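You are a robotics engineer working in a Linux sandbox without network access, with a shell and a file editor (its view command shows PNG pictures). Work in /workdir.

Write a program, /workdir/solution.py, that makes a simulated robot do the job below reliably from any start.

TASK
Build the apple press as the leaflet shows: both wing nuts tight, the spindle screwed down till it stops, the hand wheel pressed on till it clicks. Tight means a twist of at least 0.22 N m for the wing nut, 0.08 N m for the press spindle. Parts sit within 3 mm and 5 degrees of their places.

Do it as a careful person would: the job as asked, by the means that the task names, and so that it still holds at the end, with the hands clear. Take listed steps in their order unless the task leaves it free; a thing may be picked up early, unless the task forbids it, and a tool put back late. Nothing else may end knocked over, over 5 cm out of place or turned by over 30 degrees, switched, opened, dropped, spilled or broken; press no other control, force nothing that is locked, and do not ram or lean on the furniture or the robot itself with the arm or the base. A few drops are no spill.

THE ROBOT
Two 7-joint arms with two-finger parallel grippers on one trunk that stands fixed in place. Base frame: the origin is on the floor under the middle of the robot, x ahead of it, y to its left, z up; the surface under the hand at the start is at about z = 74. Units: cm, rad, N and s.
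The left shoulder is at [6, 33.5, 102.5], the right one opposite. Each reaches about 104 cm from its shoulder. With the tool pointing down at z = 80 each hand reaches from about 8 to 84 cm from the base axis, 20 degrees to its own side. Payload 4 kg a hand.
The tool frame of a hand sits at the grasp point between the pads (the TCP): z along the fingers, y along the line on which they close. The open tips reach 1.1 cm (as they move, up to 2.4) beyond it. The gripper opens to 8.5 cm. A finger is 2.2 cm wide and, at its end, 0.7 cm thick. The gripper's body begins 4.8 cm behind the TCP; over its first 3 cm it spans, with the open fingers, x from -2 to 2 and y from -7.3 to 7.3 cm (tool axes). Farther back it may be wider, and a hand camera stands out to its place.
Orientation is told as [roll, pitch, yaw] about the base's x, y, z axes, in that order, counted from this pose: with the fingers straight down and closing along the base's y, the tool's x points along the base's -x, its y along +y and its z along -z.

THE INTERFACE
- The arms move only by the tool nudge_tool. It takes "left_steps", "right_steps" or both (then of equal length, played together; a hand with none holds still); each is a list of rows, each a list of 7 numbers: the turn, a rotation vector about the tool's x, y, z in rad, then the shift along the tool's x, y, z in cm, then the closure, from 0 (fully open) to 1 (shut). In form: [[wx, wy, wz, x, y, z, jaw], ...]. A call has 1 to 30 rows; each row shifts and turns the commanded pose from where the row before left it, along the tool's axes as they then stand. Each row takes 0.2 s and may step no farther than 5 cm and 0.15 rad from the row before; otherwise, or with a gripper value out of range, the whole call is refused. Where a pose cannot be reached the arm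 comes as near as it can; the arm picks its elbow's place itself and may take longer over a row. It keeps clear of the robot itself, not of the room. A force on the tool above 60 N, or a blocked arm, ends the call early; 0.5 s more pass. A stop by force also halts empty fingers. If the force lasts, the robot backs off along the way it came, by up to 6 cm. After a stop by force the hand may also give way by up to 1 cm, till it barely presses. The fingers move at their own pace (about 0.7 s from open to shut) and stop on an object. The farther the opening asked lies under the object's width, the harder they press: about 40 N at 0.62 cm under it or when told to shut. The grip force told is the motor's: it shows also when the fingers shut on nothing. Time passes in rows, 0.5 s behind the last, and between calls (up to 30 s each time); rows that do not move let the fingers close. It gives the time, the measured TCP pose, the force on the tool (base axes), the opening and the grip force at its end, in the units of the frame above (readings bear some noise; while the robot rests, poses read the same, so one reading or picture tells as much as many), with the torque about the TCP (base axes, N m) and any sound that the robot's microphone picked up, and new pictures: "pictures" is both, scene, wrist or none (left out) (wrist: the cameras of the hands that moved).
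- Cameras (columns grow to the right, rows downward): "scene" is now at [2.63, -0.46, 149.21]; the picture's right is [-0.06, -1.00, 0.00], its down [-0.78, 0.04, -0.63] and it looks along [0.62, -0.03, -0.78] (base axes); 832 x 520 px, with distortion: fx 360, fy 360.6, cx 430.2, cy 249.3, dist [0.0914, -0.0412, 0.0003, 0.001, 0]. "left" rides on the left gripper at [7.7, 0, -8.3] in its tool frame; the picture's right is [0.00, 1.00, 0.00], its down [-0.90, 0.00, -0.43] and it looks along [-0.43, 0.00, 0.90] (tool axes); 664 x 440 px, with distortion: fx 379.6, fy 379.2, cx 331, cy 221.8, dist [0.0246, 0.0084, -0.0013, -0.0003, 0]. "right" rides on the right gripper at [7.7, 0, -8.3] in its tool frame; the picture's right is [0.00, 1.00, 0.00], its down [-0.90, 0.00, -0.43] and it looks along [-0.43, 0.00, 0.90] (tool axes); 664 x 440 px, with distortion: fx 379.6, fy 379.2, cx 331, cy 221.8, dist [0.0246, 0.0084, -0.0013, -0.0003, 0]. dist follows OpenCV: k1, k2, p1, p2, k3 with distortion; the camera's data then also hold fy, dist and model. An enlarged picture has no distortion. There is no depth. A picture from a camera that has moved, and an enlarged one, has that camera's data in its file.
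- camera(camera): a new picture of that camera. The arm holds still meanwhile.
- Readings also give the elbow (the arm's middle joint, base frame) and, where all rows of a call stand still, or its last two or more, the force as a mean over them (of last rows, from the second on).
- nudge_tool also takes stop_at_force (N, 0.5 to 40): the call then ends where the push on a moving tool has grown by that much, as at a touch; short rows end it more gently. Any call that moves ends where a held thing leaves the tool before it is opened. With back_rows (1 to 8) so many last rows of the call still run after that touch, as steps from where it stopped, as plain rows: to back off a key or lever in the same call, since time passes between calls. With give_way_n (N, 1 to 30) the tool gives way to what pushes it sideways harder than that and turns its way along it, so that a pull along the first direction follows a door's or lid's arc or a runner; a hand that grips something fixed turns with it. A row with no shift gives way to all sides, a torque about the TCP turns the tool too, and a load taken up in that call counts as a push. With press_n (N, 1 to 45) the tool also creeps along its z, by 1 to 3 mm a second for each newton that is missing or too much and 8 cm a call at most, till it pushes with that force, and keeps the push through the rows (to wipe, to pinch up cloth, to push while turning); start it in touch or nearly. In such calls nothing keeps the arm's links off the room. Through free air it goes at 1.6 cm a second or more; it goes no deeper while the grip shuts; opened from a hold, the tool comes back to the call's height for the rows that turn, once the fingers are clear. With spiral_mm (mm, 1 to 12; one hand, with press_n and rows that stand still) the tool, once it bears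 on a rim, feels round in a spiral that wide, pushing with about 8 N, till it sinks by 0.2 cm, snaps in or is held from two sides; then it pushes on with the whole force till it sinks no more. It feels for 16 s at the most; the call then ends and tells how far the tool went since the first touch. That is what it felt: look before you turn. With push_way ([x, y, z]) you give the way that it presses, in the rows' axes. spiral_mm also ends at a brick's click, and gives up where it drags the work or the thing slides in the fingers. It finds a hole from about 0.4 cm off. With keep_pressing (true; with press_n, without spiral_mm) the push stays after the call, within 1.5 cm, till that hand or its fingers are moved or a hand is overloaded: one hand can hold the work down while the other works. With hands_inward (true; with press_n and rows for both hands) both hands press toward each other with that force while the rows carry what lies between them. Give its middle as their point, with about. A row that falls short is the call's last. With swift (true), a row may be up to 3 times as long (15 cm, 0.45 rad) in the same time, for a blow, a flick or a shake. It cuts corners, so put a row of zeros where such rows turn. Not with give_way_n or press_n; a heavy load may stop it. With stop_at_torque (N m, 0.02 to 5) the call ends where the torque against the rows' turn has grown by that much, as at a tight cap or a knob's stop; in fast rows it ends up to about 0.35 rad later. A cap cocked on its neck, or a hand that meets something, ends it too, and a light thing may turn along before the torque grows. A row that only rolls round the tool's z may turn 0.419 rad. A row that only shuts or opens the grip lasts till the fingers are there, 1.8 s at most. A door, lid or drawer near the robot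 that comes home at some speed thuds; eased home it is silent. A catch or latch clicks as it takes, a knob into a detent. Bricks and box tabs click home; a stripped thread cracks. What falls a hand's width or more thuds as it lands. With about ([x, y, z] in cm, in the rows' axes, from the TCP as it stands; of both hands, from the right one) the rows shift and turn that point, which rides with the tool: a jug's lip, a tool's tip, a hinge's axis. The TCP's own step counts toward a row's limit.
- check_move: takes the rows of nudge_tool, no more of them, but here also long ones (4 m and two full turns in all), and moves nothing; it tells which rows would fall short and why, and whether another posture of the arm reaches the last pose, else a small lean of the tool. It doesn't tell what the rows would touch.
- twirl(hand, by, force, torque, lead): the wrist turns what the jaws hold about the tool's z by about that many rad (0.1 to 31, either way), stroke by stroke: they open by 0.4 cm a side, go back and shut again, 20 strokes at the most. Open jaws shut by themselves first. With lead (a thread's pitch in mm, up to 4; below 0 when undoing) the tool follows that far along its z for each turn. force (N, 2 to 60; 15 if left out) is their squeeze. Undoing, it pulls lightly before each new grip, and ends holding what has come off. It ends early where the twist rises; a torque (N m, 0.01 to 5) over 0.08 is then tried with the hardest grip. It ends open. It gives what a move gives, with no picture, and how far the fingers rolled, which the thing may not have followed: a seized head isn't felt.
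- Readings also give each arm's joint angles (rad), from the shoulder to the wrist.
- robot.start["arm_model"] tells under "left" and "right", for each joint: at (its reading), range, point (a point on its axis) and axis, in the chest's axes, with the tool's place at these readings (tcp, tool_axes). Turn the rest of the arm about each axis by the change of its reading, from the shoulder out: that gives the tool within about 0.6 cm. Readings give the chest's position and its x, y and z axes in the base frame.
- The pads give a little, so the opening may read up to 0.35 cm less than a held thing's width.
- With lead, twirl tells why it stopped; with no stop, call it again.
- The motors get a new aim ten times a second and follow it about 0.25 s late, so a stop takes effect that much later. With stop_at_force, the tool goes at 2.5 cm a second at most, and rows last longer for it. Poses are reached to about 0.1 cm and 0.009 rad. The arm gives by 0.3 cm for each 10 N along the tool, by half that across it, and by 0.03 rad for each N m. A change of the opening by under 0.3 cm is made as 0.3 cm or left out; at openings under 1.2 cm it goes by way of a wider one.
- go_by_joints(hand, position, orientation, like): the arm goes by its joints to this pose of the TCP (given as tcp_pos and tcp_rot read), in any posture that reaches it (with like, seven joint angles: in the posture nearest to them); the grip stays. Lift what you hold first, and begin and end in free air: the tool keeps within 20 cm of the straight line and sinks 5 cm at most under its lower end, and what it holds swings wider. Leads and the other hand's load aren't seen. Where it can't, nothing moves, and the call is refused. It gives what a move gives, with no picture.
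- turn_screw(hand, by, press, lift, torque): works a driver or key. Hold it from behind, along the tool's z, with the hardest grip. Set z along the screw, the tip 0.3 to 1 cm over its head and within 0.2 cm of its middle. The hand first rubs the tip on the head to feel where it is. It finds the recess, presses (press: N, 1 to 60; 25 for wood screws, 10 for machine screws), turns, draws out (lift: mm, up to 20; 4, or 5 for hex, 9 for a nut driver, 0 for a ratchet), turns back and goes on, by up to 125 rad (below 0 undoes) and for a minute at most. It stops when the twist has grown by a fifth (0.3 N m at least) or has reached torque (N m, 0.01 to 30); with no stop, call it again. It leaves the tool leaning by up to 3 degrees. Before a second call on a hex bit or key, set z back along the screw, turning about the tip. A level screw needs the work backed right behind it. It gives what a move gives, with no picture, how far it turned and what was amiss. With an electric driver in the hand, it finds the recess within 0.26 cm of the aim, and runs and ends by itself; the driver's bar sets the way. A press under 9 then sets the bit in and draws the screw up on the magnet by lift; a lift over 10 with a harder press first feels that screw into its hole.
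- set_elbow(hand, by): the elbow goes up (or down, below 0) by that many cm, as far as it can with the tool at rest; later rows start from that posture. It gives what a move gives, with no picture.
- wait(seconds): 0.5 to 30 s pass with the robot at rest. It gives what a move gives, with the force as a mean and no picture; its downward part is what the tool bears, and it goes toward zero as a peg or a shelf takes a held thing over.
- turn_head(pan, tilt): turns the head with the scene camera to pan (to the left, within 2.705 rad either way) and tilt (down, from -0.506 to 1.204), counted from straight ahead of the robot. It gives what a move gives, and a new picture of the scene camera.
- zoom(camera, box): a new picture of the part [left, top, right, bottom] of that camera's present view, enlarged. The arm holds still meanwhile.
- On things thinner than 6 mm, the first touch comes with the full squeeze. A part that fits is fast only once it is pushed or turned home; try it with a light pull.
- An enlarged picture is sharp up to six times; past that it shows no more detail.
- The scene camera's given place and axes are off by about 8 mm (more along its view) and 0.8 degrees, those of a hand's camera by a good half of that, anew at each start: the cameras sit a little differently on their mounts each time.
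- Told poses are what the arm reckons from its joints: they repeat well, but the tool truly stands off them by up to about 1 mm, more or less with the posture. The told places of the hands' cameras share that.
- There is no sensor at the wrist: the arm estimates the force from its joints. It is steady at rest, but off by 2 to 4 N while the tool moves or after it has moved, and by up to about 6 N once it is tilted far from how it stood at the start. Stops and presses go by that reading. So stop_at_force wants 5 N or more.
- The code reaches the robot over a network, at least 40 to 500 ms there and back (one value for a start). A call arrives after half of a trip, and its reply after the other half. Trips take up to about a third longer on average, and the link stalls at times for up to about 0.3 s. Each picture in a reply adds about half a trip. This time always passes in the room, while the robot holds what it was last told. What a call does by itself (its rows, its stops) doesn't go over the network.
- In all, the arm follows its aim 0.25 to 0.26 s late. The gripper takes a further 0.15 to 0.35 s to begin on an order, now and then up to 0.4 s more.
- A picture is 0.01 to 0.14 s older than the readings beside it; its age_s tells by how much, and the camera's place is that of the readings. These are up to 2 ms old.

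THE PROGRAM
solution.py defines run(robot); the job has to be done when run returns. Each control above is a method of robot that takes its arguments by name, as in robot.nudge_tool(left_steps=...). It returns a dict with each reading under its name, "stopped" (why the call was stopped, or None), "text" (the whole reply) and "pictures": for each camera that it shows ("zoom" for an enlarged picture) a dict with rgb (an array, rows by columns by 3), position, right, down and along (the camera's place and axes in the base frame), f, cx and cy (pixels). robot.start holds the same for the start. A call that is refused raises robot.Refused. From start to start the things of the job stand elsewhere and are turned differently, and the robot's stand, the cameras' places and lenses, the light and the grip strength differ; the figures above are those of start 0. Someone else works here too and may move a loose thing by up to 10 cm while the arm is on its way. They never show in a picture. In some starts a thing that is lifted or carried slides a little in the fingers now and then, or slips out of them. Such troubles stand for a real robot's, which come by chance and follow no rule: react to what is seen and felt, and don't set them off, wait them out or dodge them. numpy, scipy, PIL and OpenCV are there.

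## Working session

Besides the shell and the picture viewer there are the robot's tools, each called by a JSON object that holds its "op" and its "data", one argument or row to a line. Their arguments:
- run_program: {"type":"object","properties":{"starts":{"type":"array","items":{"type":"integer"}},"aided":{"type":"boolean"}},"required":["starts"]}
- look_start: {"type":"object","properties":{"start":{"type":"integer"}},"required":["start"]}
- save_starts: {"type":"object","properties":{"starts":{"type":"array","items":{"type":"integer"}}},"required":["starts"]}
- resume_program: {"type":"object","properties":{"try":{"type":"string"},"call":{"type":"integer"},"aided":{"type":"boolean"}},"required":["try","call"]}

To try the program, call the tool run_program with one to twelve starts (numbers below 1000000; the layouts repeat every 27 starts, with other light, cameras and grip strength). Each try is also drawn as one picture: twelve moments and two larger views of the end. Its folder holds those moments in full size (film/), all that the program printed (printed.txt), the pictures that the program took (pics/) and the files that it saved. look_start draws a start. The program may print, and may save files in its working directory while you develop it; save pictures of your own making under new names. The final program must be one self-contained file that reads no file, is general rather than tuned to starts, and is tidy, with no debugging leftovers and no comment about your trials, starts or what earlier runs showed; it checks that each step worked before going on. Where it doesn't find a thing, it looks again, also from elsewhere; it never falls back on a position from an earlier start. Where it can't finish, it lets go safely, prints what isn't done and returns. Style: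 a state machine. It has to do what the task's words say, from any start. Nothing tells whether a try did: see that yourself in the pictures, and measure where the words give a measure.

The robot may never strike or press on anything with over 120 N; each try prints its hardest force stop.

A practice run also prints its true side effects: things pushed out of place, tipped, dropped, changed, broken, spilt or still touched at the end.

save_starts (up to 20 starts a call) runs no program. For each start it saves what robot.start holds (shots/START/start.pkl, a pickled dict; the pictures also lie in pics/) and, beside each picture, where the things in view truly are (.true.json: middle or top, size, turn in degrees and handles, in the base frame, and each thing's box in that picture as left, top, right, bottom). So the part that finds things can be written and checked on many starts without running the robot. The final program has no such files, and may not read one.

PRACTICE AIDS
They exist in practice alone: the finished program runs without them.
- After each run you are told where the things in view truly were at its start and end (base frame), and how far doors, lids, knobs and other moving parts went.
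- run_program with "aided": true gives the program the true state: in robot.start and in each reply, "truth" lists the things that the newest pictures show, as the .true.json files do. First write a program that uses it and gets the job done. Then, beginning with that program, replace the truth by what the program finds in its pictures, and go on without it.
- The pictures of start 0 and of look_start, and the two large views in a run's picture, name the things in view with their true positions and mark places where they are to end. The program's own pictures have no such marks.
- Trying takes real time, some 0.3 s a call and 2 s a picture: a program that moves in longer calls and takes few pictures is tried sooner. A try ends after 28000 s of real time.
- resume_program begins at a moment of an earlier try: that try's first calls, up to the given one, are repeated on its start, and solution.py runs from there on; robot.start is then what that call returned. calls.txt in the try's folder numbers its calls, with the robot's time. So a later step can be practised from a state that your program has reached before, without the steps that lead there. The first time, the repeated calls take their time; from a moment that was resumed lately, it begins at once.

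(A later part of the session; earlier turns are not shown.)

```bash
cd /workdir && ls src dev tmp | head -150 && cat build.py
```

```text
dev:
ba.py
brief.py
e1.py
e2.py
e3.py
e4.py
e5.py
hook.py
inj.py
ld.py
lib0.py
meas.py
offline.py
rv.py
sv.py
xlib.py

src:
10_geometry.py
20_shapes.py
30_vision.py
40_arm.py
50_hand.py
60_parts.py
70_plans.py
75_bench.py
85_job.py

tmp:
a.png
b.png
ba.pkl
c.png
e1.py
e10.py
e11.py
e12.py
e13.py
e14.py
e16.py
e17.py
e18.py
e19.py
e2.py
e20.py
e3.py
e4.py
e5.py
e6.py
e7.py
e8.py
e9.py
ed.py
fing.pkl
fing.py
found.pkl
g1.txt
g2.txt
h1.txt
h2.txt
h_base.txt
hunt.sh
m.png
m.py
m1.png
m2.png
m3.png
nuts.txt
o1.txt
o2.txt
off1.txt
offl.sh
sol.py
solution_023.py
src_024
src_027
src_before_clues
stop.py
sub.py
t.py
t10.py
t11.py
t12.py
t13.py
t14.py
t15.py
t16.py
t17.py
t18.py
t19.py
t2.py
t20.py
t21.py
t22.py
t23.py
t24.py
t25.py
t26.py
t27.py
t28.py
t29.py
t3.py
t30.py
t4.py
t5.py
t6.py
t7.py
t8.py
t9.py
x1.py
x2.py
x3.py
x4.py
x5.py
x6.py
x_errand.py
x_review.py
"""python3 build.py [dev files...] [X.snap] [--lib|--final] -> solution.py (dev hook unless --final); tmp/sol.py for import"""
import sys,glob,base64,zlib
args=[a for a in sys.argv[1:] if not a.startswith('--')]
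src=''.join(open(f).read() for f in sorted(glob.glob('/workdir/src/*.py')))
open('/workdir/tmp/sol.py','w').write(src)
def piece(f): return '_SNAP=globals().get("_SNAP",[])+[%r]\n'%base64.b64encode(zlib.compress(open(f,'rb').read())) if f.endswith('.snap') else open(f).read()
if '--lib' not in sys.argv:
    out=src if '--final' in sys.argv else src+''.join('\n\n'+piece(f) for f in args)+'\n\n'+open('/workdir/dev/hook.py').read()
    open('/workdir/solution.py','w').write(out)
```

```bash
cd /workdir && python3 build.py && wc -l solution.py && cp -r src tmp/src_029 && cat dev/hook.py && cat dev/brief.py
```

```text
2379 solution.py
# ---- dev hook (not part of the final program)
import pickle as _pk, traceback as _tb, time as _tm, os as _os, base64 as _b64, zlib as _zl, types as _ty
_LOG=open('log.txt','w'); _REC=[]; _STATE={'clock':0,'n':0,'truth':None,'stop':None}; _os.makedirs('dbg',exist_ok=True)
_G=globals()
def note(*a):
    with np.printoptions(precision=3,suppress=True,linewidth=200):
        print('[%d %.0f]'%(_STATE['n'],_STATE['clock']),*[('%.3f'%x if isinstance(x,float) else x) for x in a],file=_LOG,flush=True)
class _Proxy:
    def __init__(s,r): s._r=r; s.start=r.start; s.Refused=r.Refused
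    def __getattr__(s,name):
        f=getattr(s._r,name)
        def call(**k):
            _STATE['n']+=1
            if len(_REC)>_G.get('_MOST',1500): raise RuntimeError('too many calls')
            try: r=f(**k)
            except s.Refused as e:
                _REC.append((name,k,('refused',str(e)))); note('REFUSED',name,e); raise
            _STATE['clock']=r.get('clock',_STATE['clock']); _STATE['truth']=r.get('truth',_STATE['truth'])
            q=dict(r); q['pictures']={c:{**p,'rgb':None} for c,p in r.get('pictures',{}).items()}
            _REC.append((name,k,q))
            extra=[l for l in r['text'].split('\n') if l and not l.startswith(('clock','left_','right_','chest','head pan','every row','truth','picture','hardest press','stops so far')) and 'joints allow' not in l]
            if r['stopped'] or (extra and name not in('zoom','camera')):
                h='left' if 'left_steps' in k or k.get('hand')=='left' else 'right'
                note('  <%s>'%name,'|'.join(extra).replace('the force on the tool changed by as much as was asked','FORCE').replace("; the commanded pose now lies on the row's line, as far along as the tool got",'')[:300],'F',np.array(r.get(h+'_contact_force',0)),'T',np.array(r.get(h+'_torque',0)))
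            return r
        return call
def _named():
    d={}
    for k,kind in KINDS.items():
        d[id(kind)]=('kind',k); d[id(kind.shape)]=('shape',k)
        for i,r in enumerate(kind.rests): d[id(r)]=('rest',k,i)
    for i,s in enumerate(STEPS): d[id(s)]=('step',i)
    return d
def _freeze(o,memo,named):
    if id(o) in named: return ('@named',named[id(o)])
    if isinstance(o,_Proxy): return ('@robot',)
    if isinstance(o,_ty.MethodType): return ('@method',_freeze(o.__self__,memo,named),o.__name__)
    if isinstance(o,tuple) and hasattr(o,'_fields'): return ('@nt',type(o).__name__,{k:_freeze(v,memo,named) for k,v in o._asdict().items()})
    if type(o) in (list,tuple,set): return ('@'+type(o).__name__,[_freeze(v,memo,named) for v in o])
    if isinstance(o,dict): return ('@dict',type(o).__name__,[(_freeze(k,memo,named),_freeze(v,memo,named)) for k,v in o.items()])
    if isinstance(o,Exception): return ('@trouble',str(o),_freeze(getattr(o,'doubt',None),memo,named))
    if _G.get(type(o).__name__) is type(o) and hasattr(o,'__dict__'):
        if type(o).__name__ in('View','Chart'): return None
        if id(o) not in memo: memo[id(o)]=None; memo[id(o)]=(type(o).__name__,{k:_freeze(v,memo,named) for k,v in o.__dict__.items()})
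        return ('@obj',id(o))
    return o
def _thaw(f,memo,live,robot):
    if not isinstance(f,tuple): return f
    t=lambda x:_thaw(x,memo,live,robot); k=f[0]
    if k=='@named':
        n=f[1]; return STEPS[n[1]] if n[0]=='step' else KINDS[n[1]] if n[0]=='kind' else KINDS[n[1]].shape if n[0]=='shape' else KINDS[n[1]].rests[n[2]]
    if k=='@robot': return robot
    if k=='@trouble': return Trouble(f[1],t(f[2]))
    if k=='@method': return getattr(t(f[1]),f[2])
    if k=='@nt':
        c=_G[f[1]]; return c(**{**dict.fromkeys(c._fields),**{a:t(b) for a,b in f[2].items() if a in c._fields}})
    if k in('@list','@tuple','@set'): return {'@list':list,'@tuple':tuple,'@set':set}[k](t(v) for v in f[1])
    if k=='@dict': return (dict if f[1]=='dict' else _G[f[1]])({t(a):t(b) for a,b in f[2]})
    if f[1] not in live:
        c,d=memo[f[1]]; live[f[1]]=o=object.__new__(_G[c]); o.__dict__.update({a:t(b) for a,b in d.items()})
        if c=='Job' and 'number' in d: _upgrade(o)
        if c=='Job' and 'detours' not in d: o.detours=Counter()
    return live[f[1]]
def _upgrade(j):
    j.step=STEPS[min(j.number,len(STEPS)-1)]; j.setbacks=Counter(); j.reviews=0; j.aside={}; base=j.bench.named('base')
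    for t in j.bench.things:
        t.step=min((q for q in STEPS[:j.number+1] if q.part==t.name),key=lambda q:t.shape.apart(t.pose,base[0].pose@q.offset),default=None) if t.__dict__.pop('built') else None
        t.done=bool(t.step) and t is not j.__dict__.get('seated')
    del j.number
_vinit=View.__init__
def _view_init(s,picture,*a,**k): _vinit(s,picture,*a,**k); s.rgb=picture['rgb']; s.n=_STATE['n']
View.__init__=_view_init
def _delta(a,b): return 'd',(b[:3,3]-a[:3,3]),'deg',np.degrees(turn_between(a,b)).round(1)
_match=Bench.match
def _dev_match(s,views,thing,freedoms,pose=None):
    m=_match(s,views,thing,freedoms,pose); note('   match',thing.name,'sup %.2f n %d'%(m.support,m.count),*_delta(thing.pose if pose is None else pose,m.pose))
    for v in views:
        if not hasattr(v,'dbg'): v.dbg=v.rgb.copy(); v.best={}
        if v.best.get(id(thing),-1)>m.support: continue
        if id(thing) in v.best: v.dbg=v.rgb.copy()
        v.best[id(thing)]=m.support
        for u in v.project(v.outline(thing.shape,m.pose,s.solids(thing))[0]): cv2.circle(v.dbg,(int(u[0]*16),int(u[1]*16)),12,(0,255,255) if not thing.step and thing.name!='base' else (0,255,0),-1,cv2.LINE_AA,4)
        cv2.imwrite('dbg/%04d.jpg'%v.n,v.dbg[...,::-1])
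    return m
Bench.match=_dev_match
_find=Bench.find
def _dev_find(s,chart,kind,*a,**k):
    t=_find(s,chart,kind,*a,**k); note('   find',kind.name,None if t is None else (t[:3,3],round(np.degrees(yaw_of(t))),t[2,:3])); return t
Bench.find=_dev_find
_hunt=Bench.hunt
def _dev_hunt(s,chart,thing,seats):
    b=_hunt(s,chart,thing,seats); t=b and b.pose
    if t is None: note('   hunt',thing.name,None); return t
    c=apply(t,(thing.shape.skin.min(0)+thing.shape.skin.max(0))/2); q=_STATE['truth'] and min(_STATE['truth'],key=lambda q:np.linalg.norm(q['centre']-c))
    note('   hunt',thing.name,c,'tilt %.0f'%np.degrees(acos(min(1,t[2,2]))),*(('truth',q['name'],q['centre']-c,'tilt',q['tilt']) if q else ()),"SEAT" if b.carrier else ""); return b
Bench.hunt=_dev_hunt
_read=Hand.read
def _dev_read(s,r): _read(s,r); s.squeeze=float(r[s.side+'_grip_force']); s.force=np.array(r[s.side+'_contact_force'],float)
Hand.read=_dev_read
_swing=Hand.swing
def _dev_swing(s,pose): d=s.drift(); r=_swing(s,pose); note('   swing',s.side,'drift %.2f -> %.2f'%(d,s.drift()),r); return r
Hand.swing=_dev_swing
def _lean(T): return round(np.degrees(acos(min(1,-T[2,2]))))
_twist=Hand.twist
def _dev_twist(s): t=_twist(s); note('     twist',float(t),'F',s.force,'sq',s.squeeze,'q6 %.2f q7 %.2f'%(s.joints[5],s.wound())); return t
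Hand.twist=_dev_twist
def _wrap_state(name):
    f=getattr(Job,name)
    def g(s):
        memo={}; top=_freeze(s,memo,_named()); _pk.dump((top,memo,_STATE['n'],name),open('dbg/%04d_%s.snap'%(_STATE['n'],name),'wb'))
        p=getattr(s,'plan',None); t=_tm.process_time()
        if name=='approach': note('== PLAN',STEPS.index(s.step),p.thing.name,p.thing.pose[:3,3],p.hand.side,'w %.1f cost %.1f'%(p.grip.width,p.cost),'lean',_lean(p.thing.pose@p.grip.tool),_lean(p.goal.anchor.pose@p.offset@p.grip.tool),'' if p.goal.final else 'STAGE')
        if name in('search','survey','recover','review','centre','drag','finish'): note('>>',name)
        if _STATE['stop'] and _STATE['stop'](s,name): note('dev stop'); return None
        nominal=p and p.thing.pose
        try: r=f(s)
        except Trouble as e: note('!! TROUBLE in',name,':',e); raise
        extra=()
        if p and name=='grasp': extra=('gap',p.hand.gap,'sq',p.hand.squeeze,'F',p.hand.force)
        if p and name=='insert': extra=_delta(p.goal.anchor.pose@p.offset,p.thing.pose)
        if name.startswith('reach') and s.hand: extra=(s.hand.side,'lean',_lean(s.hand.aim))
        if name.startswith(('turn','press')): extra=(s.strokes,'at',apply(inverse(s.bench.named('base')[0].pose),s.thing.pose[:3,3]))
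        if p and name=='inspect' and _STATE['truth']:
            c=apply(p.thing.pose,(p.thing.shape.skin.min(0)+p.thing.shape.skin.max(0))/2); q=min(_STATE['truth'],key=lambda q:np.linalg.norm(q['centre']-c)); note('   truth',q['name'],q['centre']-c,q['yaw'],'tilt',q['tilt'],q['foot_top_z'])
        if extra or _tm.process_time()-t>8: note('  ',name,*extra,'cpu %.0f'%(_tm.process_time()-t))
        return r
    g.__name__=name; setattr(Job,name,g)
for _n in ('prepare','survey','choose','approach','grasp','carry','align','insert','reach_nut','turn_nut','reach_spindle','turn_spindle','press_wheel','advance','release','inspect','search','recover','review','centre','drag','finish'):
    if hasattr(Job,_n): _wrap_state(_n)
if '_STOP' in _G: _STATE['stop']=_STOP
_run=run
def run(robot):
    try:
        P=_Proxy(robot)
        if '_SNAP' in _G:
            cands=[]
            for z in _SNAP:
                top,memo,n,name=_pk.loads(_zl.decompress(_b64.b64decode(z))); job=_thaw(top,memo,{},P); job.state=getattr(job,name)
                cands.append((sum(np.linalg.norm(h.pose[:3,3]-robot.start[h.side+'_tcp_pos']) for h in job.bench.hands if h.side+'_tcp_pos' in robot.start),n,job))
            e,_STATE['n'],job=min(cands,key=lambda c:c[0]); note('resume, off',e)
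            _G.get('_resume',lambda j:j.run())(job)
        else: _run(P)
    except Exception as e: note(_tb.format_exc() if not isinstance(e,Trouble) else 'END'); print('DEV CRASH',repr(e)[:200])
    finally:
        note('cpu',_tm.process_time()); st=dict(robot.start); st['pictures']={}
        _pk.dump((st,_REC),open('rec.pkl','wb'))
import sys,glob,re
# one line per move; python3 dev/brief.py NNN[_startS] [from call] [to call]
lo,hi=[int(a) for a in sys.argv[2:4]]+[0,10**6][len(sys.argv[2:4]):]
for d in sorted(glob.glob('/workdir/runs/%s*'%sys.argv[1])):
    print('#',d.split('/')[-1]); line=''; best={}
    for l in open(d+'/log.txt'):
        l=re.sub(' +',' ',l.strip()).replace('[ ','[').replace(' ]',']'); l=re.sub(r'(\d\.\d\d)\d',r'\1',l); n=l.split(']')[0][1:].split(' ')[0]; t=l.split('] ',1)[-1]
        if n.isdigit() and not lo<=int(n)<=hi: continue
        if t.startswith('== PLAN'): print(line); w=t.split(); line='%s %s%s %s'%(n,w[3][:3],'*' if 'STAGE' in t else '',[x for x in w if x in('left','right')][0][0].upper())+'/'.join(t.split('lean ')[1].split()[:2]); fast=0
        elif t.startswith('match'):
            w=t.split()
            if not globals().get('fast'): line+=' %s%s'%(w[1][0],w[3][1:])
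        elif t.startswith('reach'): fast=1; line+=' {'+' '.join(t.split()[1:4])+'}'
        elif t.startswith('turn'): line+=' %.2f'%float(t.split(']')[0].split()[-1])
        elif t.startswith('twist') or t.startswith('<nudge_tool> hardest press'): pass
        elif t.startswith('truth'): line+=' T'+t[t.index('['):t.index(']')+1]+'t'+t.split('tilt ')[1].split()[0]
        elif t.startswith('insert d'): line+=' i%.2f'%float(t.split(']')[0].split()[-1])
        elif t.startswith('swing'): line+=' ~'+t.split()[3]
        elif t.startswith(('find','grasp','insert','survey','cpu','choose','END','>> recover')) or 'FORCE' in t and 'heard' not in t: pass
        elif 'torque' in t: line+=' tq'
        else: line+=' |'+n+' '+t.replace('; the commanded pose is now the measured one','')[:130]
    print(line)
```

{"op": "run_program", "data": {
  "starts": [114,115,116,117,118,119,120,121]
}}

```text
start 114: the program ran to its end; ended at 1770 s after 987 calls; force stops 0; side effects: none; picture: runs/029_start114/film.png
truly, at the start (base frame, cm): steel juice cup middle [75.3, -28.3, 75.8], turned 11.0 degrees; juice pan middle [65.6, -13.4, 75.3], turned -102.0 degrees; basket stave middle [50.6, 49.1, 79.1], turned -59.0 degrees; basket stave middle [52.7, 45.6, 79.1], turned -59.0 degrees; basket stave middle [54.8, 42.2, 79.1], turned -59.0 degrees; basket stave middle [56.9, 38.8, 79.1], turned -59.0 degrees; basket stave middle [59.0, 35.4, 79.1], turned -59.0 degrees; basket stave middle [54.9, 51.7, 79.1], turned -59.0 degrees; basket stave middle [57.0, 48.2, 79.1], turned -59.0 degrees; basket stave middle [59.1, 44.8, 79.1], turned -59.0 degrees; basket stave middle [61.1, 41.4, 79.1], turned -59.0 degrees; basket stave middle [63.2, 38.0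, 79.1], turned -59.0 degrees; basket hoop middle [80.8, 33.2, 74.9], turned -102.0 degrees; pressing plate middle [78.6, 50.6, 78.3], turned -42.0 degrees; cross beam middle [59.0, -42.1, 75.0], turned 171.0 degrees; wing nut middle [48.0, 4.4, 74.7], turned -179.0 degrees
truly, at the end (base frame, cm): steel juice cup middle [55.9, 10.1, 77.0], turned 11.0 degrees; juice pan middle [66.0, 10.1, 80.9], turned -90.0 degrees; basket stave middle [65.8, 15.1, 84.5], turned 18.0 degrees; basket stave middle [65.7, 5.2, 84.5], turned -18.0 degrees; basket stave middle [71.6, 7.1, 84.5], turned 54.0 degrees; basket stave middle [69.0, 15.0, 84.5], turned -18.0 degrees; basket stave middle [69.0, 5.2, 84.5], turned 18.0 degrees; basket stave middle [62.2, 10.1, 84.5], turned 90.0 degrees; basket stave middle [63.2, 13.2, 84.5], turned 54.0 degrees; basket stave middle [63.2, 7.1, 84.5], turned -54.0 degrees; basket stave middle [71.6, 13.2, 84.5], turned -54.0 degrees; basket stave middle [72.5, 10.1, 84.5], turned -90.0 degrees; basket hoop middle [67.4, 10.2, 88.5], turned -145.0 degrees; pressing plate middle [67.4, 10.2, 85.9], turned -102.0 degrees; cross beam middle [67.6, 10.0, 93.4], turned -90.0 degrees; wing nut middle [67.5, 20.2, 95.5], turned 112.0 degrees
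The apple press is built.

start 115: the program ran to its end; ended at 1681 s after 873 calls; force stops 0; side effects: none; picture: runs/029_start115/film.png
truly, at the start (base frame, cm): steel juice cup middle [49.6, -32.2, 75.8], turned -2.0 degrees; juice pan middle [92.1, -25.0, 75.3], turned 168.0 degrees; basket stave middle [58.2, 49.7, 79.1], turned -92.0 degrees; basket stave middle [58.0, 45.7, 79.1], turned -92.0 degrees; basket stave middle [57.9, 41.7, 79.1], turned -92.0 degrees; basket stave middle [57.8, 37.7, 79.1], turned -92.0 degrees; basket stave middle [57.7, 33.7, 79.1], turned -92.0 degrees; basket stave middle [63.2, 49.6, 79.1], turned -92.0 degrees; basket stave middle [63.0, 45.6, 79.1], turned -92.0 degrees; basket stave middle [62.9, 41.6, 79.1], turned -92.0 degrees; basket stave middle [62.8, 37.6, 79.1], turned -92.0 degrees; basket stave middle [62.7, 33.6, 79.1], turned -92.0 degrees; basket hoop middle [78.9, 47.8, 74.9], turned -43.0 degrees; pressing plate middle [55.7, 61.5, 78.3], turned -36.0 degrees; cross beam middle [51.3, -10.7, 75.0], turned -68.0 degrees; wing nut middle [71.4, -1.6, 74.7], turned 100.0 degrees
truly, at the end (base frame, cm): steel juice cup middle [55.7, 15.0, 77.0], turned 89.0 degrees; juice pan middle [66.2, 15.0, 80.9], turned -90.0 degrees; basket stave middle [72.8, 15.0, 84.5], turned 90.0 degrees; basket stave middle [71.8, 18.1, 84.5], turned 126.0 degrees; basket stave middle [69.2, 20.0, 84.5], turned 162.0 degrees; basket stave middle [69.3, 10.1, 84.5], turned -162.0 degrees; basket stave middle [66.0, 19.9, 84.5], turned -162.0 degrees; basket stave middle [62.4, 14.9, 84.5], turned 90.0 degrees; basket stave middle [71.9, 12.0, 84.5], turned -126.0 degrees; basket stave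 middle [63.4, 18.0, 84.5], turned -126.0 degrees; basket stave middle [66.1, 10.1, 84.5], turned 162.0 degrees; basket stave middle [63.5, 11.9, 84.5], turned 126.0 degrees; basket hoop middle [67.7, 15.0, 88.5], turned -88.0 degrees; pressing plate middle [67.8, 15.0, 85.9], turned -156.0 degrees; cross beam middle [67.5, 15.0, 93.4], turned -90.0 degrees; wing nut middle [67.5, 4.9, 95.5], turned 34.0 degrees
Not done: spindle, wheel. Last trouble: the base or the spindle was not found.

start 116: the program ran to its end; ended at 1811 s after 927 calls; force stops 0; side effects: none; picture: runs/029_start116/film.png
truly, at the start (base frame, cm): steel juice cup middle [64.1, -52.5, 75.8], turned 101.0 degrees; juice pan middle [74.4, -27.8, 75.3], turned -87.0 degrees; basket stave middle [52.4, 29.0, 79.1], turned -98.0 degrees; basket stave middle [51.8, 25.0, 79.1], turned -98.0 degrees; basket stave middle [51.2, 21.1, 79.1], turned -98.0 degrees; basket stave middle [50.6, 17.1, 79.1], turned -98.0 degrees; basket stave middle [50.0, 13.1, 79.1], turned -98.0 degrees; basket stave middle [57.3, 28.2, 79.1], turned -98.0 degrees; basket stave middle [56.7, 24.3, 79.1], turned -98.0 degrees; basket stave middle [56.1, 20.3, 79.1], turned -98.0 degrees; basket stave middle [55.5, 16.4, 79.1], turned -98.0 degrees; basket stave middle [55.0, 12.4, 79.1], turned -98.0 degrees; basket hoop middle [70.4, 20.0, 74.9], turned 99.0 degrees; pressing plate middle [61.4, 39.0, 78.3], turned 108.0 degrees; cross beam middle [45.2, -29.4, 75.0], turned 90.0 degrees; wing nut middle [43.3, 8.2, 74.7], turned 108.0 degrees
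truly, at the end (base frame, cm): steel juice cup middle [55.9, -5.0, 77.0], turned -155.0 degrees; juice pan middle [66.2, -5.0, 80.9], turned -90.0 degrees; basket stave middle [62.4, -4.9, 84.5], turned -90.0 degrees; basket stave middle [63.4, -1.9, 84.5], turned -126.0 degrees; basket stave middle [66.0, 0.0, 84.5], turned -162.0 degrees; basket stave middle [71.8, -8.1, 84.5], turned -126.0 degrees; basket stave middle [69.2, -9.9, 84.5], turned -162.0 degrees; basket stave middle [72.8, -5.0, 84.5], turned -90.0 degrees; basket stave middle [71.8, -2.0, 84.5], turned -54.0 degrees; basket stave middle [63.4, -8.0, 84.5], turned -54.0 degrees; basket stave middle [66.0, -9.9, 84.5], turned 162.0 degrees; basket stave middle [69.2, 0.0, 84.5], turned -19.0 degrees; basket hoop middle [67.6, -5.0, 88.5], turned 84.0 degrees; pressing plate middle [67.6, -5.0, 85.9], turned 123.0 degrees; cross beam middle [67.6, -4.9, 93.4], turned 90.0 degrees; wing nut middle [67.5, -15.1, 95.5], turned 13.0 degrees
The apple press is built.

start 117: the program ran to its end; ended at 1679 s after 933 calls; force stops 0; side effects: none; picture: runs/029_start117/film.png
truly, at the start (base frame, cm): steel juice cup middle [86.6, -24.8, 75.8], turned -158.0 degrees; juice pan middle [71.6, -12.8, 75.3], turned -89.0 degrees; basket stave middle [49.1, 43.1, 79.1], turned -97.0 degrees; basket stave middle [48.6, 39.1, 79.1], turned -97.0 degrees; basket stave middle [48.1, 35.2, 79.1], turned -97.0 degrees; basket stave middle [47.6, 31.2, 79.1], turned -97.0 degrees; basket stave middle [47.1, 27.2, 79.1], turned -97.0 degrees; basket stave middle [54.1, 42.5, 79.1], turned -97.0 degrees; basket stave middle [53.6, 38.5, 79.1], turned -97.0 degrees; basket stave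 middle [53.1, 34.5, 79.1], turned -97.0 degrees; basket stave middle [52.6, 30.6, 79.1], turned -97.0 degrees; basket stave middle [52.1, 26.6, 79.1], turned -97.0 degrees; basket hoop middle [67.3, 30.2, 74.9], turned -7.0 degrees; pressing plate middle [67.5, 47.0, 78.3], turned -23.0 degrees; cross beam middle [46.5, -20.8, 75.0], turned -89.0 degrees; wing nut middle [48.1, -2.5, 74.7], turned 20.0 degrees
truly, at the end (base frame, cm): steel juice cup middle [55.9, 10.0, 77.0], turned -158.0 degrees; juice pan middle [66.2, 9.9, 80.9], turned -91.0 degrees; basket stave middle [69.1, 4.9, 84.5], turned -162.0 degrees; basket stave middle [71.8, 12.9, 84.5], turned 126.0 degrees; basket stave middle [63.3, 6.9, 84.5], turned 125.0 degrees; basket stave middle [63.4, 13.0, 84.5], turned -126.0 degrees; basket stave middle [62.4, 9.9, 84.5], turned -90.0 degrees; basket stave middle [72.8, 9.9, 84.5], turned 90.0 degrees; basket stave middle [69.2, 14.8, 84.5], turned 162.0 degrees; basket stave middle [65.9, 5.0, 84.5], turned 162.0 degrees; basket stave middle [66.0, 14.9, 84.5], turned -162.0 degrees; basket stave middle [71.7, 6.8, 84.5], turned 54.0 degrees; basket hoop middle [67.6, 9.8, 88.5], turned -7.0 degrees; pressing plate middle [67.7, 9.7, 85.9], turned -23.0 degrees; cross beam middle [67.4, 9.9, 93.4], turned -90.0 degrees; wing nut middle [67.5, -0.1, 95.5], turned 132.0 degrees
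The apple press is built.

start 118: the program ran to its end; ended at 1648 s after 936 calls; force stops 0; side effects: none; picture: runs/029_start118/film.png
truly, at the start (base frame, cm): steel juice cup middle [70.2, -33.4, 75.8], turned 42.0 degrees; juice pan middle [71.2, -8.5, 75.3], turned -88.0 degrees; basket stave middle [57.5, 49.8, 79.1], turned -89.0 degrees; basket stave middle [57.6, 45.8, 79.1], turned -89.0 degrees; basket stave middle [57.7, 41.8, 79.1], turned -89.0 degrees; basket stave middle [57.7, 37.8, 79.1], turned -89.0 degrees; basket stave middle [57.8, 33.8, 79.1], turned -89.0 degrees; basket stave middle [62.5, 49.9, 79.1], turned -89.0 degrees; basket stave middle [62.6, 45.9, 79.1], turned -89.0 degrees; basket stave middle [62.7, 41.9, 79.1], turned -89.0 degrees; basket stave middle [62.7, 37.9, 79.1], turned -89.0 degrees; basket stave middle [62.8, 33.9, 79.1], turned -89.0 degrees; basket hoop middle [76.7, 43.0, 74.9], turned -92.0 degrees; pressing plate middle [77.5, 59.0, 78.3], turned -39.0 degrees; cross beam middle [48.2, -21.4, 75.0], turned -95.0 degrees; wing nut middle [81.5, 5.6, 74.7], turned 26.0 degrees
truly, at the end (base frame, cm): steel juice cup middle [55.9, 15.0, 77.0], turned 119.0 degrees; juice pan middle [66.1, 15.0, 80.9], turned -90.0 degrees; basket stave middle [72.7, 15.0, 84.5], turned 90.0 degrees; basket stave middle [71.8, 18.1, 84.5], turned 126.0 degrees; basket stave middle [69.2, 20.0, 84.5], turned 162.0 degrees; basket stave middle [69.2, 10.1, 84.5], turned -162.0 degrees; basket stave middle [65.9, 20.0, 84.5], turned -162.0 degrees; basket stave middle [71.7, 12.0, 84.5], turned -126.0 degrees; basket stave middle [62.3, 15.1, 84.5], turned 90.0 degrees; basket stave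 middle [63.3, 18.1, 84.5], turned -126.0 degrees; basket stave middle [65.9, 10.1, 84.5], turned 162.0 degrees; basket stave middle [63.3, 12.0, 84.5], turned 126.0 degrees; basket hoop middle [67.6, 15.1, 88.5], turned -122.0 degrees; pressing plate middle [67.6, 15.0, 85.9], turned -129.0 degrees; cross beam middle [67.6, 14.9, 93.4], turned -90.0 degrees; wing nut middle [67.5, 25.1, 95.5], turned 70.0 degrees
The apple press is built.

start 119: the program ran to its end; ended at 1790 s after 958 calls; force stops 0; side effects: none; picture: runs/029_start119/film.png
truly, at the start (base frame, cm): steel juice cup middle [52.4, -36.7, 75.8], turned 77.0 degrees; juice pan middle [73.1, -12.5, 75.3], turned -94.0 degrees; basket stave middle [52.7, 50.8, 79.1], turned -89.0 degrees; basket stave middle [52.8, 46.8, 79.1], turned -89.0 degrees; basket stave middle [52.9, 42.8, 79.1], turned -89.0 degrees; basket stave middle [53.0, 38.8, 79.1], turned -89.0 degrees; basket stave middle [53.1, 34.8, 79.1], turned -89.0 degrees; basket stave middle [57.7, 50.9, 79.1], turned -89.0 degrees; basket stave middle [57.8, 46.9, 79.1], turned -89.0 degrees; basket stave middle [57.9, 42.9, 79.1], turned -89.0 degrees; basket stave middle [58.0, 38.9, 79.1], turned -89.0 degrees; basket stave middle [58.1, 34.9, 79.1], turned -89.0 degrees; basket hoop middle [78.0, 30.7, 74.9], turned -96.0 degrees; pressing plate middle [75.4, 49.3, 78.3], turned -149.0 degrees; cross beam middle [48.4, -17.1, 75.0], turned 99.0 degrees; wing nut middle [57.5, -21.9, 74.7], turned 168.0 degrees
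truly, at the end (base frame, cm): steel juice cup middle [55.9, 10.0, 77.0], turned 167.0 degrees; juice pan middle [66.1, 10.1, 80.9], turned -90.0 degrees; basket stave middle [69.1, 5.2, 84.5], turned -162.0 degrees; basket stave middle [71.7, 13.2, 84.5], turned 126.0 degrees; basket stave middle [65.9, 5.2, 84.5], turned 162.0 degrees; basket stave middle [69.1, 15.1, 84.5], turned 162.0 degrees; basket stave middle [65.9, 15.1, 84.5], turned -162.0 degrees; basket stave middle [72.7, 10.2, 84.5], turned 90.0 degrees; basket stave middle [71.7, 7.1, 84.5], turned -126.0 degrees; basket stave middle [62.3, 10.1, 84.5], turned 90.0 degrees; basket stave middle [63.3, 13.2, 84.5], turned -126.0 degrees; basket stave middle [63.3, 7.1, 84.5], turned 126.0 degrees; basket hoop middle [67.6, 10.2, 88.5], turned -125.0 degrees; pressing plate middle [67.6, 10.1, 85.9], turned 167.0 degrees; cross beam middle [67.5, 10.1, 93.4], turned 90.0 degrees; wing nut middle [67.5, -0.1, 95.5], turned 88.0 degrees
The apple press is built.

start 120: the program ran to its end; ended at 1743 s after 920 calls; force stops 0; side effects: none; picture: runs/029_start120/film.png
truly, at the start (base frame, cm): steel juice cup middle [69.2, -52.2, 75.8], turned -180.0 degrees; juice pan middle [74.4, -29.1, 75.3], turned 179.0 degrees; basket stave middle [53.6, 30.1, 79.1], turned -104.0 degrees; basket stave middle [52.6, 26.2, 79.1], turned -104.0 degrees; basket stave middle [51.7, 22.3, 79.1], turned -104.0 degrees; basket stave middle [50.7, 18.5, 79.1], turned -104.0 degrees; basket stave middle [49.8, 14.6, 79.1], turned -104.0 degrees; basket stave middle [58.4, 28.9, 79.1], turned -104.0 degrees; basket stave middle [57.5, 25.0, 79.1], turned -104.0 degrees; basket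 stave middle [56.6, 21.2, 79.1], turned -104.0 degrees; basket stave middle [55.6, 17.3, 79.1], turned -104.0 degrees; basket stave middle [54.7, 13.4, 79.1], turned -104.0 degrees; basket hoop middle [72.6, 18.8, 74.9], turned -92.0 degrees; pressing plate middle [76.8, 34.4, 78.3], turned 143.0 degrees; cross beam middle [47.1, -37.2, 75.0], turned 82.0 degrees; wing nut middle [47.5, 3.2, 74.7], turned -143.0 degrees
truly, at the end (base frame, cm): steel juice cup middle [55.9, -4.9, 77.0], turned -104.0 degrees; juice pan middle [66.1, -5.0, 80.9], turned -90.0 degrees; basket stave middle [62.3, -5.0, 84.5], turned 90.0 degrees; basket stave middle [63.4, -2.0, 84.5], turned -126.0 degrees; basket stave middle [63.3, -8.1, 84.5], turned -54.0 degrees; basket stave middle [66.0, -10.0, 84.5], turned 162.0 degrees; basket stave middle [69.2, -10.0, 84.5], turned -162.0 degrees; basket stave middle [69.2, -0.1, 84.5], turned 162.0 degrees; basket stave middle [72.7, -5.1, 84.5], turned -90.0 degrees; basket stave middle [71.8, -2.0, 84.5], turned -54.0 degrees; basket stave middle [65.9, -0.1, 84.5], turned -162.0 degrees; basket stave middle [71.7, -8.1, 84.5], turned -126.0 degrees; basket hoop middle [67.6, -5.0, 88.5], turned -107.0 degrees; pressing plate middle [67.8, -5.1, 85.9], turned 144.0 degrees; cross beam middle [67.5, -4.9, 93.4], turned 90.0 degrees; wing nut middle [67.5, -15.1, 95.5], turned 88.0 degrees
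The apple press is built.

start 121: the program ran to its end; ended at 1989 s after 1014 calls; force stops 0; side effects: none; picture: runs/029_start121/film.png
truly, at the start (base frame, cm): steel juice cup middle [58.3, -27.4, 75.8], turned -136.0 degrees; juice pan middle [72.2, -14.1, 75.3], turned -92.0 degrees; basket stave middle [53.0, 42.3, 79.1], turned -92.0 degrees; basket stave middle [52.8, 38.3, 79.1], turned -92.0 degrees; basket stave middle [52.7, 34.3, 79.1], turned -92.0 degrees; basket stave middle [52.5, 30.3, 79.1], turned -92.0 degrees; basket stave middle [52.4, 26.3, 79.1], turned -92.0 degrees; basket stave middle [58.0, 42.1, 79.1], turned -92.0 degrees; basket stave middle [57.8, 38.1, 79.1], turned -92.0 degrees; basket stave middle [57.7, 34.1, 79.1], turned -92.0 degrees; basket stave middle [57.5, 30.1, 79.1], turned -92.0 degrees; basket stave middle [57.4, 26.1, 79.1], turned -92.0 degrees; basket hoop middle [71.1, 35.7, 74.9], turned 92.0 degrees; pressing plate middle [74.6, 54.9, 78.3], turned -111.0 degrees; cross beam middle [48.4, -16.0, 75.0], turned -93.0 degrees; wing nut middle [70.9, -37.7, 74.7], turned 64.0 degrees
truly, at the end (base frame, cm): steel juice cup middle [55.9, 10.1, 77.0], turned -90.0 degrees; juice pan middle [66.2, 10.0, 80.9], turned -90.0 degrees; basket stave middle [71.9, 7.0, 84.5], turned -126.0 degrees; basket stave middle [66.0, 5.1, 84.5], turned 162.0 degrees; basket stave middle [63.4, 13.1, 84.5], turned -126.0 degrees; basket stave middle [62.5, 10.0, 84.5], turned -90.0 degrees; basket stave middle [63.5, 6.9, 84.5], turned -54.0 degrees; basket stave middle [69.3, 5.1, 84.5], turned -162.0 degrees; basket stave middle [69.2, 14.9, 84.5], turned 162.0 degrees; basket stave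 middle [71.9, 13.1, 84.5], turned -54.0 degrees; basket stave middle [66.0, 15.0, 84.5], turned 18.0 degrees; basket stave middle [72.8, 10.1, 84.5], turned -90.0 degrees; basket hoop middle [67.6, 9.9, 88.5], turned 59.0 degrees; pressing plate middle [67.7, 9.9, 85.9], turned -171.0 degrees; cross beam middle [67.5, 10.0, 93.4], turned -90.0 degrees; wing nut middle [67.5, 20.1, 95.5], turned 58.0 degrees
The apple press is built.
```

```bash
cd /workdir && python3 dev/brief.py 029_start115 | tail -22 | cut -c1-900
```

```text
# 029_start115
 ~0.12 ~1.00 |16 >> survey
34 nut* R28/28 n.81 n.75 n.07 i0.11 n.76 n.76 n.14
54 cup R8/8 c.92 c.98 c.92 b.70 i-0.04 c.95
74 pan* R34/34 p.90 p.89 p.92 i0.08 p.94
94 pan R22/22 p.93 p.87 p.87 b.85 i0.02 p.80
114 sta L28/28 s.98 s.93 s.69 p.73 i-0.07 s.95
134 sta L4/4 s.95 s.91 s.91 p.71 i0.00 s.89
155 sta L4/4 s.97 s.93 s.82 p.72 i1.04 s.84
174 sta L12/12 s.97 s.89 s.97 p.82 i0.01 s.96
194 sta L8/8 s.99 s.95 s.77 p.80 i1.14 s.91
215 sta L4/4 s.96 s.90 s.81 p.90 i-0.05 s.93
234 sta L0/0 s.98 s.86 s.78 p.88 i-0.00 s.92
252 sta L0/0 s.99 s.92 s.83 p.80 i0.31 s.83
271 sta L0/0 s.97 s.91 s.89 p.80 i0.08 s.94
291 sta L0/0 s.98 s.91 s.53 p.64 i-0.00 s.91
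311 hoo L15/15 h.96 h.98 h.84 p.60 i0.02 h.86
331 pla L8/8 p.84 p.73 p.90 h.94 i-0.01 p.67 |352 >> review p.87 c.87 h.96 p.66
356 bea L15/15 b.00 b.98 b.86 b.74 i-0.04 b.96
377 nut L24/66 n.86 n.88 n.93 b.72 i0.07 n.92 {left lean 4} 21.09 21.06 20.99 20.89 20.84 20.80 20.71 20.73 20.61 20.52 20.50 20.38 tq |528 <nudge_tool> stopped in row 2 (left hand): the held thing left the tool F [1.1 -0.2 0.3] T [-0.04 0.2 -0.08] |529 <nudge_tool> stopped in row 1 (left hand): the held thing left the tool F [1.6 0.9 -1.8] T [-0.3 0.01 -0.11] |538 <nudge_tool> stopped in row 2 (left hand): the held thing left the tool F [1.3 -0.2 -2.] T [-0.72 -0.1 -0.17] 20.36 tq |550 <nudge_tool> stopped in row 2 (left hand): the held thing left the tool F [0. -0.1 -0.5] T [0. -0.13 -0.03] |551 <nudge_tool> stopped in row 1 (left hand): the held thing left the tool F [1.3 0.8 -2.] T [-0.22 0.06 -0.03] |554 <nudge_tool> stopped in row 2 (left hand): the held thing left the tool F [1.8 1. -1.4] T [-0.23 0.27 0.05] |555 <nudge_tool> stopped in row 1 (left hand): the held thing left the t
562 nut L32/58 n.69 n.74 n.84 b.57 i-0.00 n.76 {left lean 0} 21.16 21.09 20.98 20.96 20.89 20.82 20.77 20.66 20.62 20.55 20.54 20.45 tq |706 <nudge_tool> stopped in row 1 (left hand): the held thing left the tool F [0.2 -0.6 -2.8] T [-0.07 0.11 -0.17] |718 <nudge_tool> stopped in row 2 (left hand): the held thing left the tool F [0.1 -1.1 -2.1] T [0.15 -0.05 -0.15] 20.40
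719 spi L19/68 s.40 s.27 |733 <nudge_tool> stopped in row 8 (left hand): the held thing left the tool F [-1.3 -0.5 -3.2] T [0.13 -0.26 -0.28] |733 !! TROUBLE in carry : the left hand was stopped on its way |734 >> search b.70 r.84 s.18 |743 hunt spindle [57.17 7.02 75.08] tilt 83 |743 search cpu 14 |743 !! TROUBLE in choose : the spindle cannot be brought to its place |743 >> search b.69 r.82 s.55 |751 hunt spindle None |751 search cpu 13 |751 >> survey ~1.01 s.58 |769 hunt spindle [56.90 6.98 75.12] tilt 83 |769 !! TROUBLE in choose : the spindle cannot be brought to its place |769 >> search ~0.42 b.68 r.88 s.52 |779 hunt spindle None |779 search cpu 12 |779 >> survey s.56 |796 hunt spindle None |796 !! TROUBLE in choose : the base or the spindle was not found |796 >> survey ~0.67 s.55 |815 hunt spindle None |815 !! TROUBLE in choose : the base or the spindle was not found |815 >> surve
```

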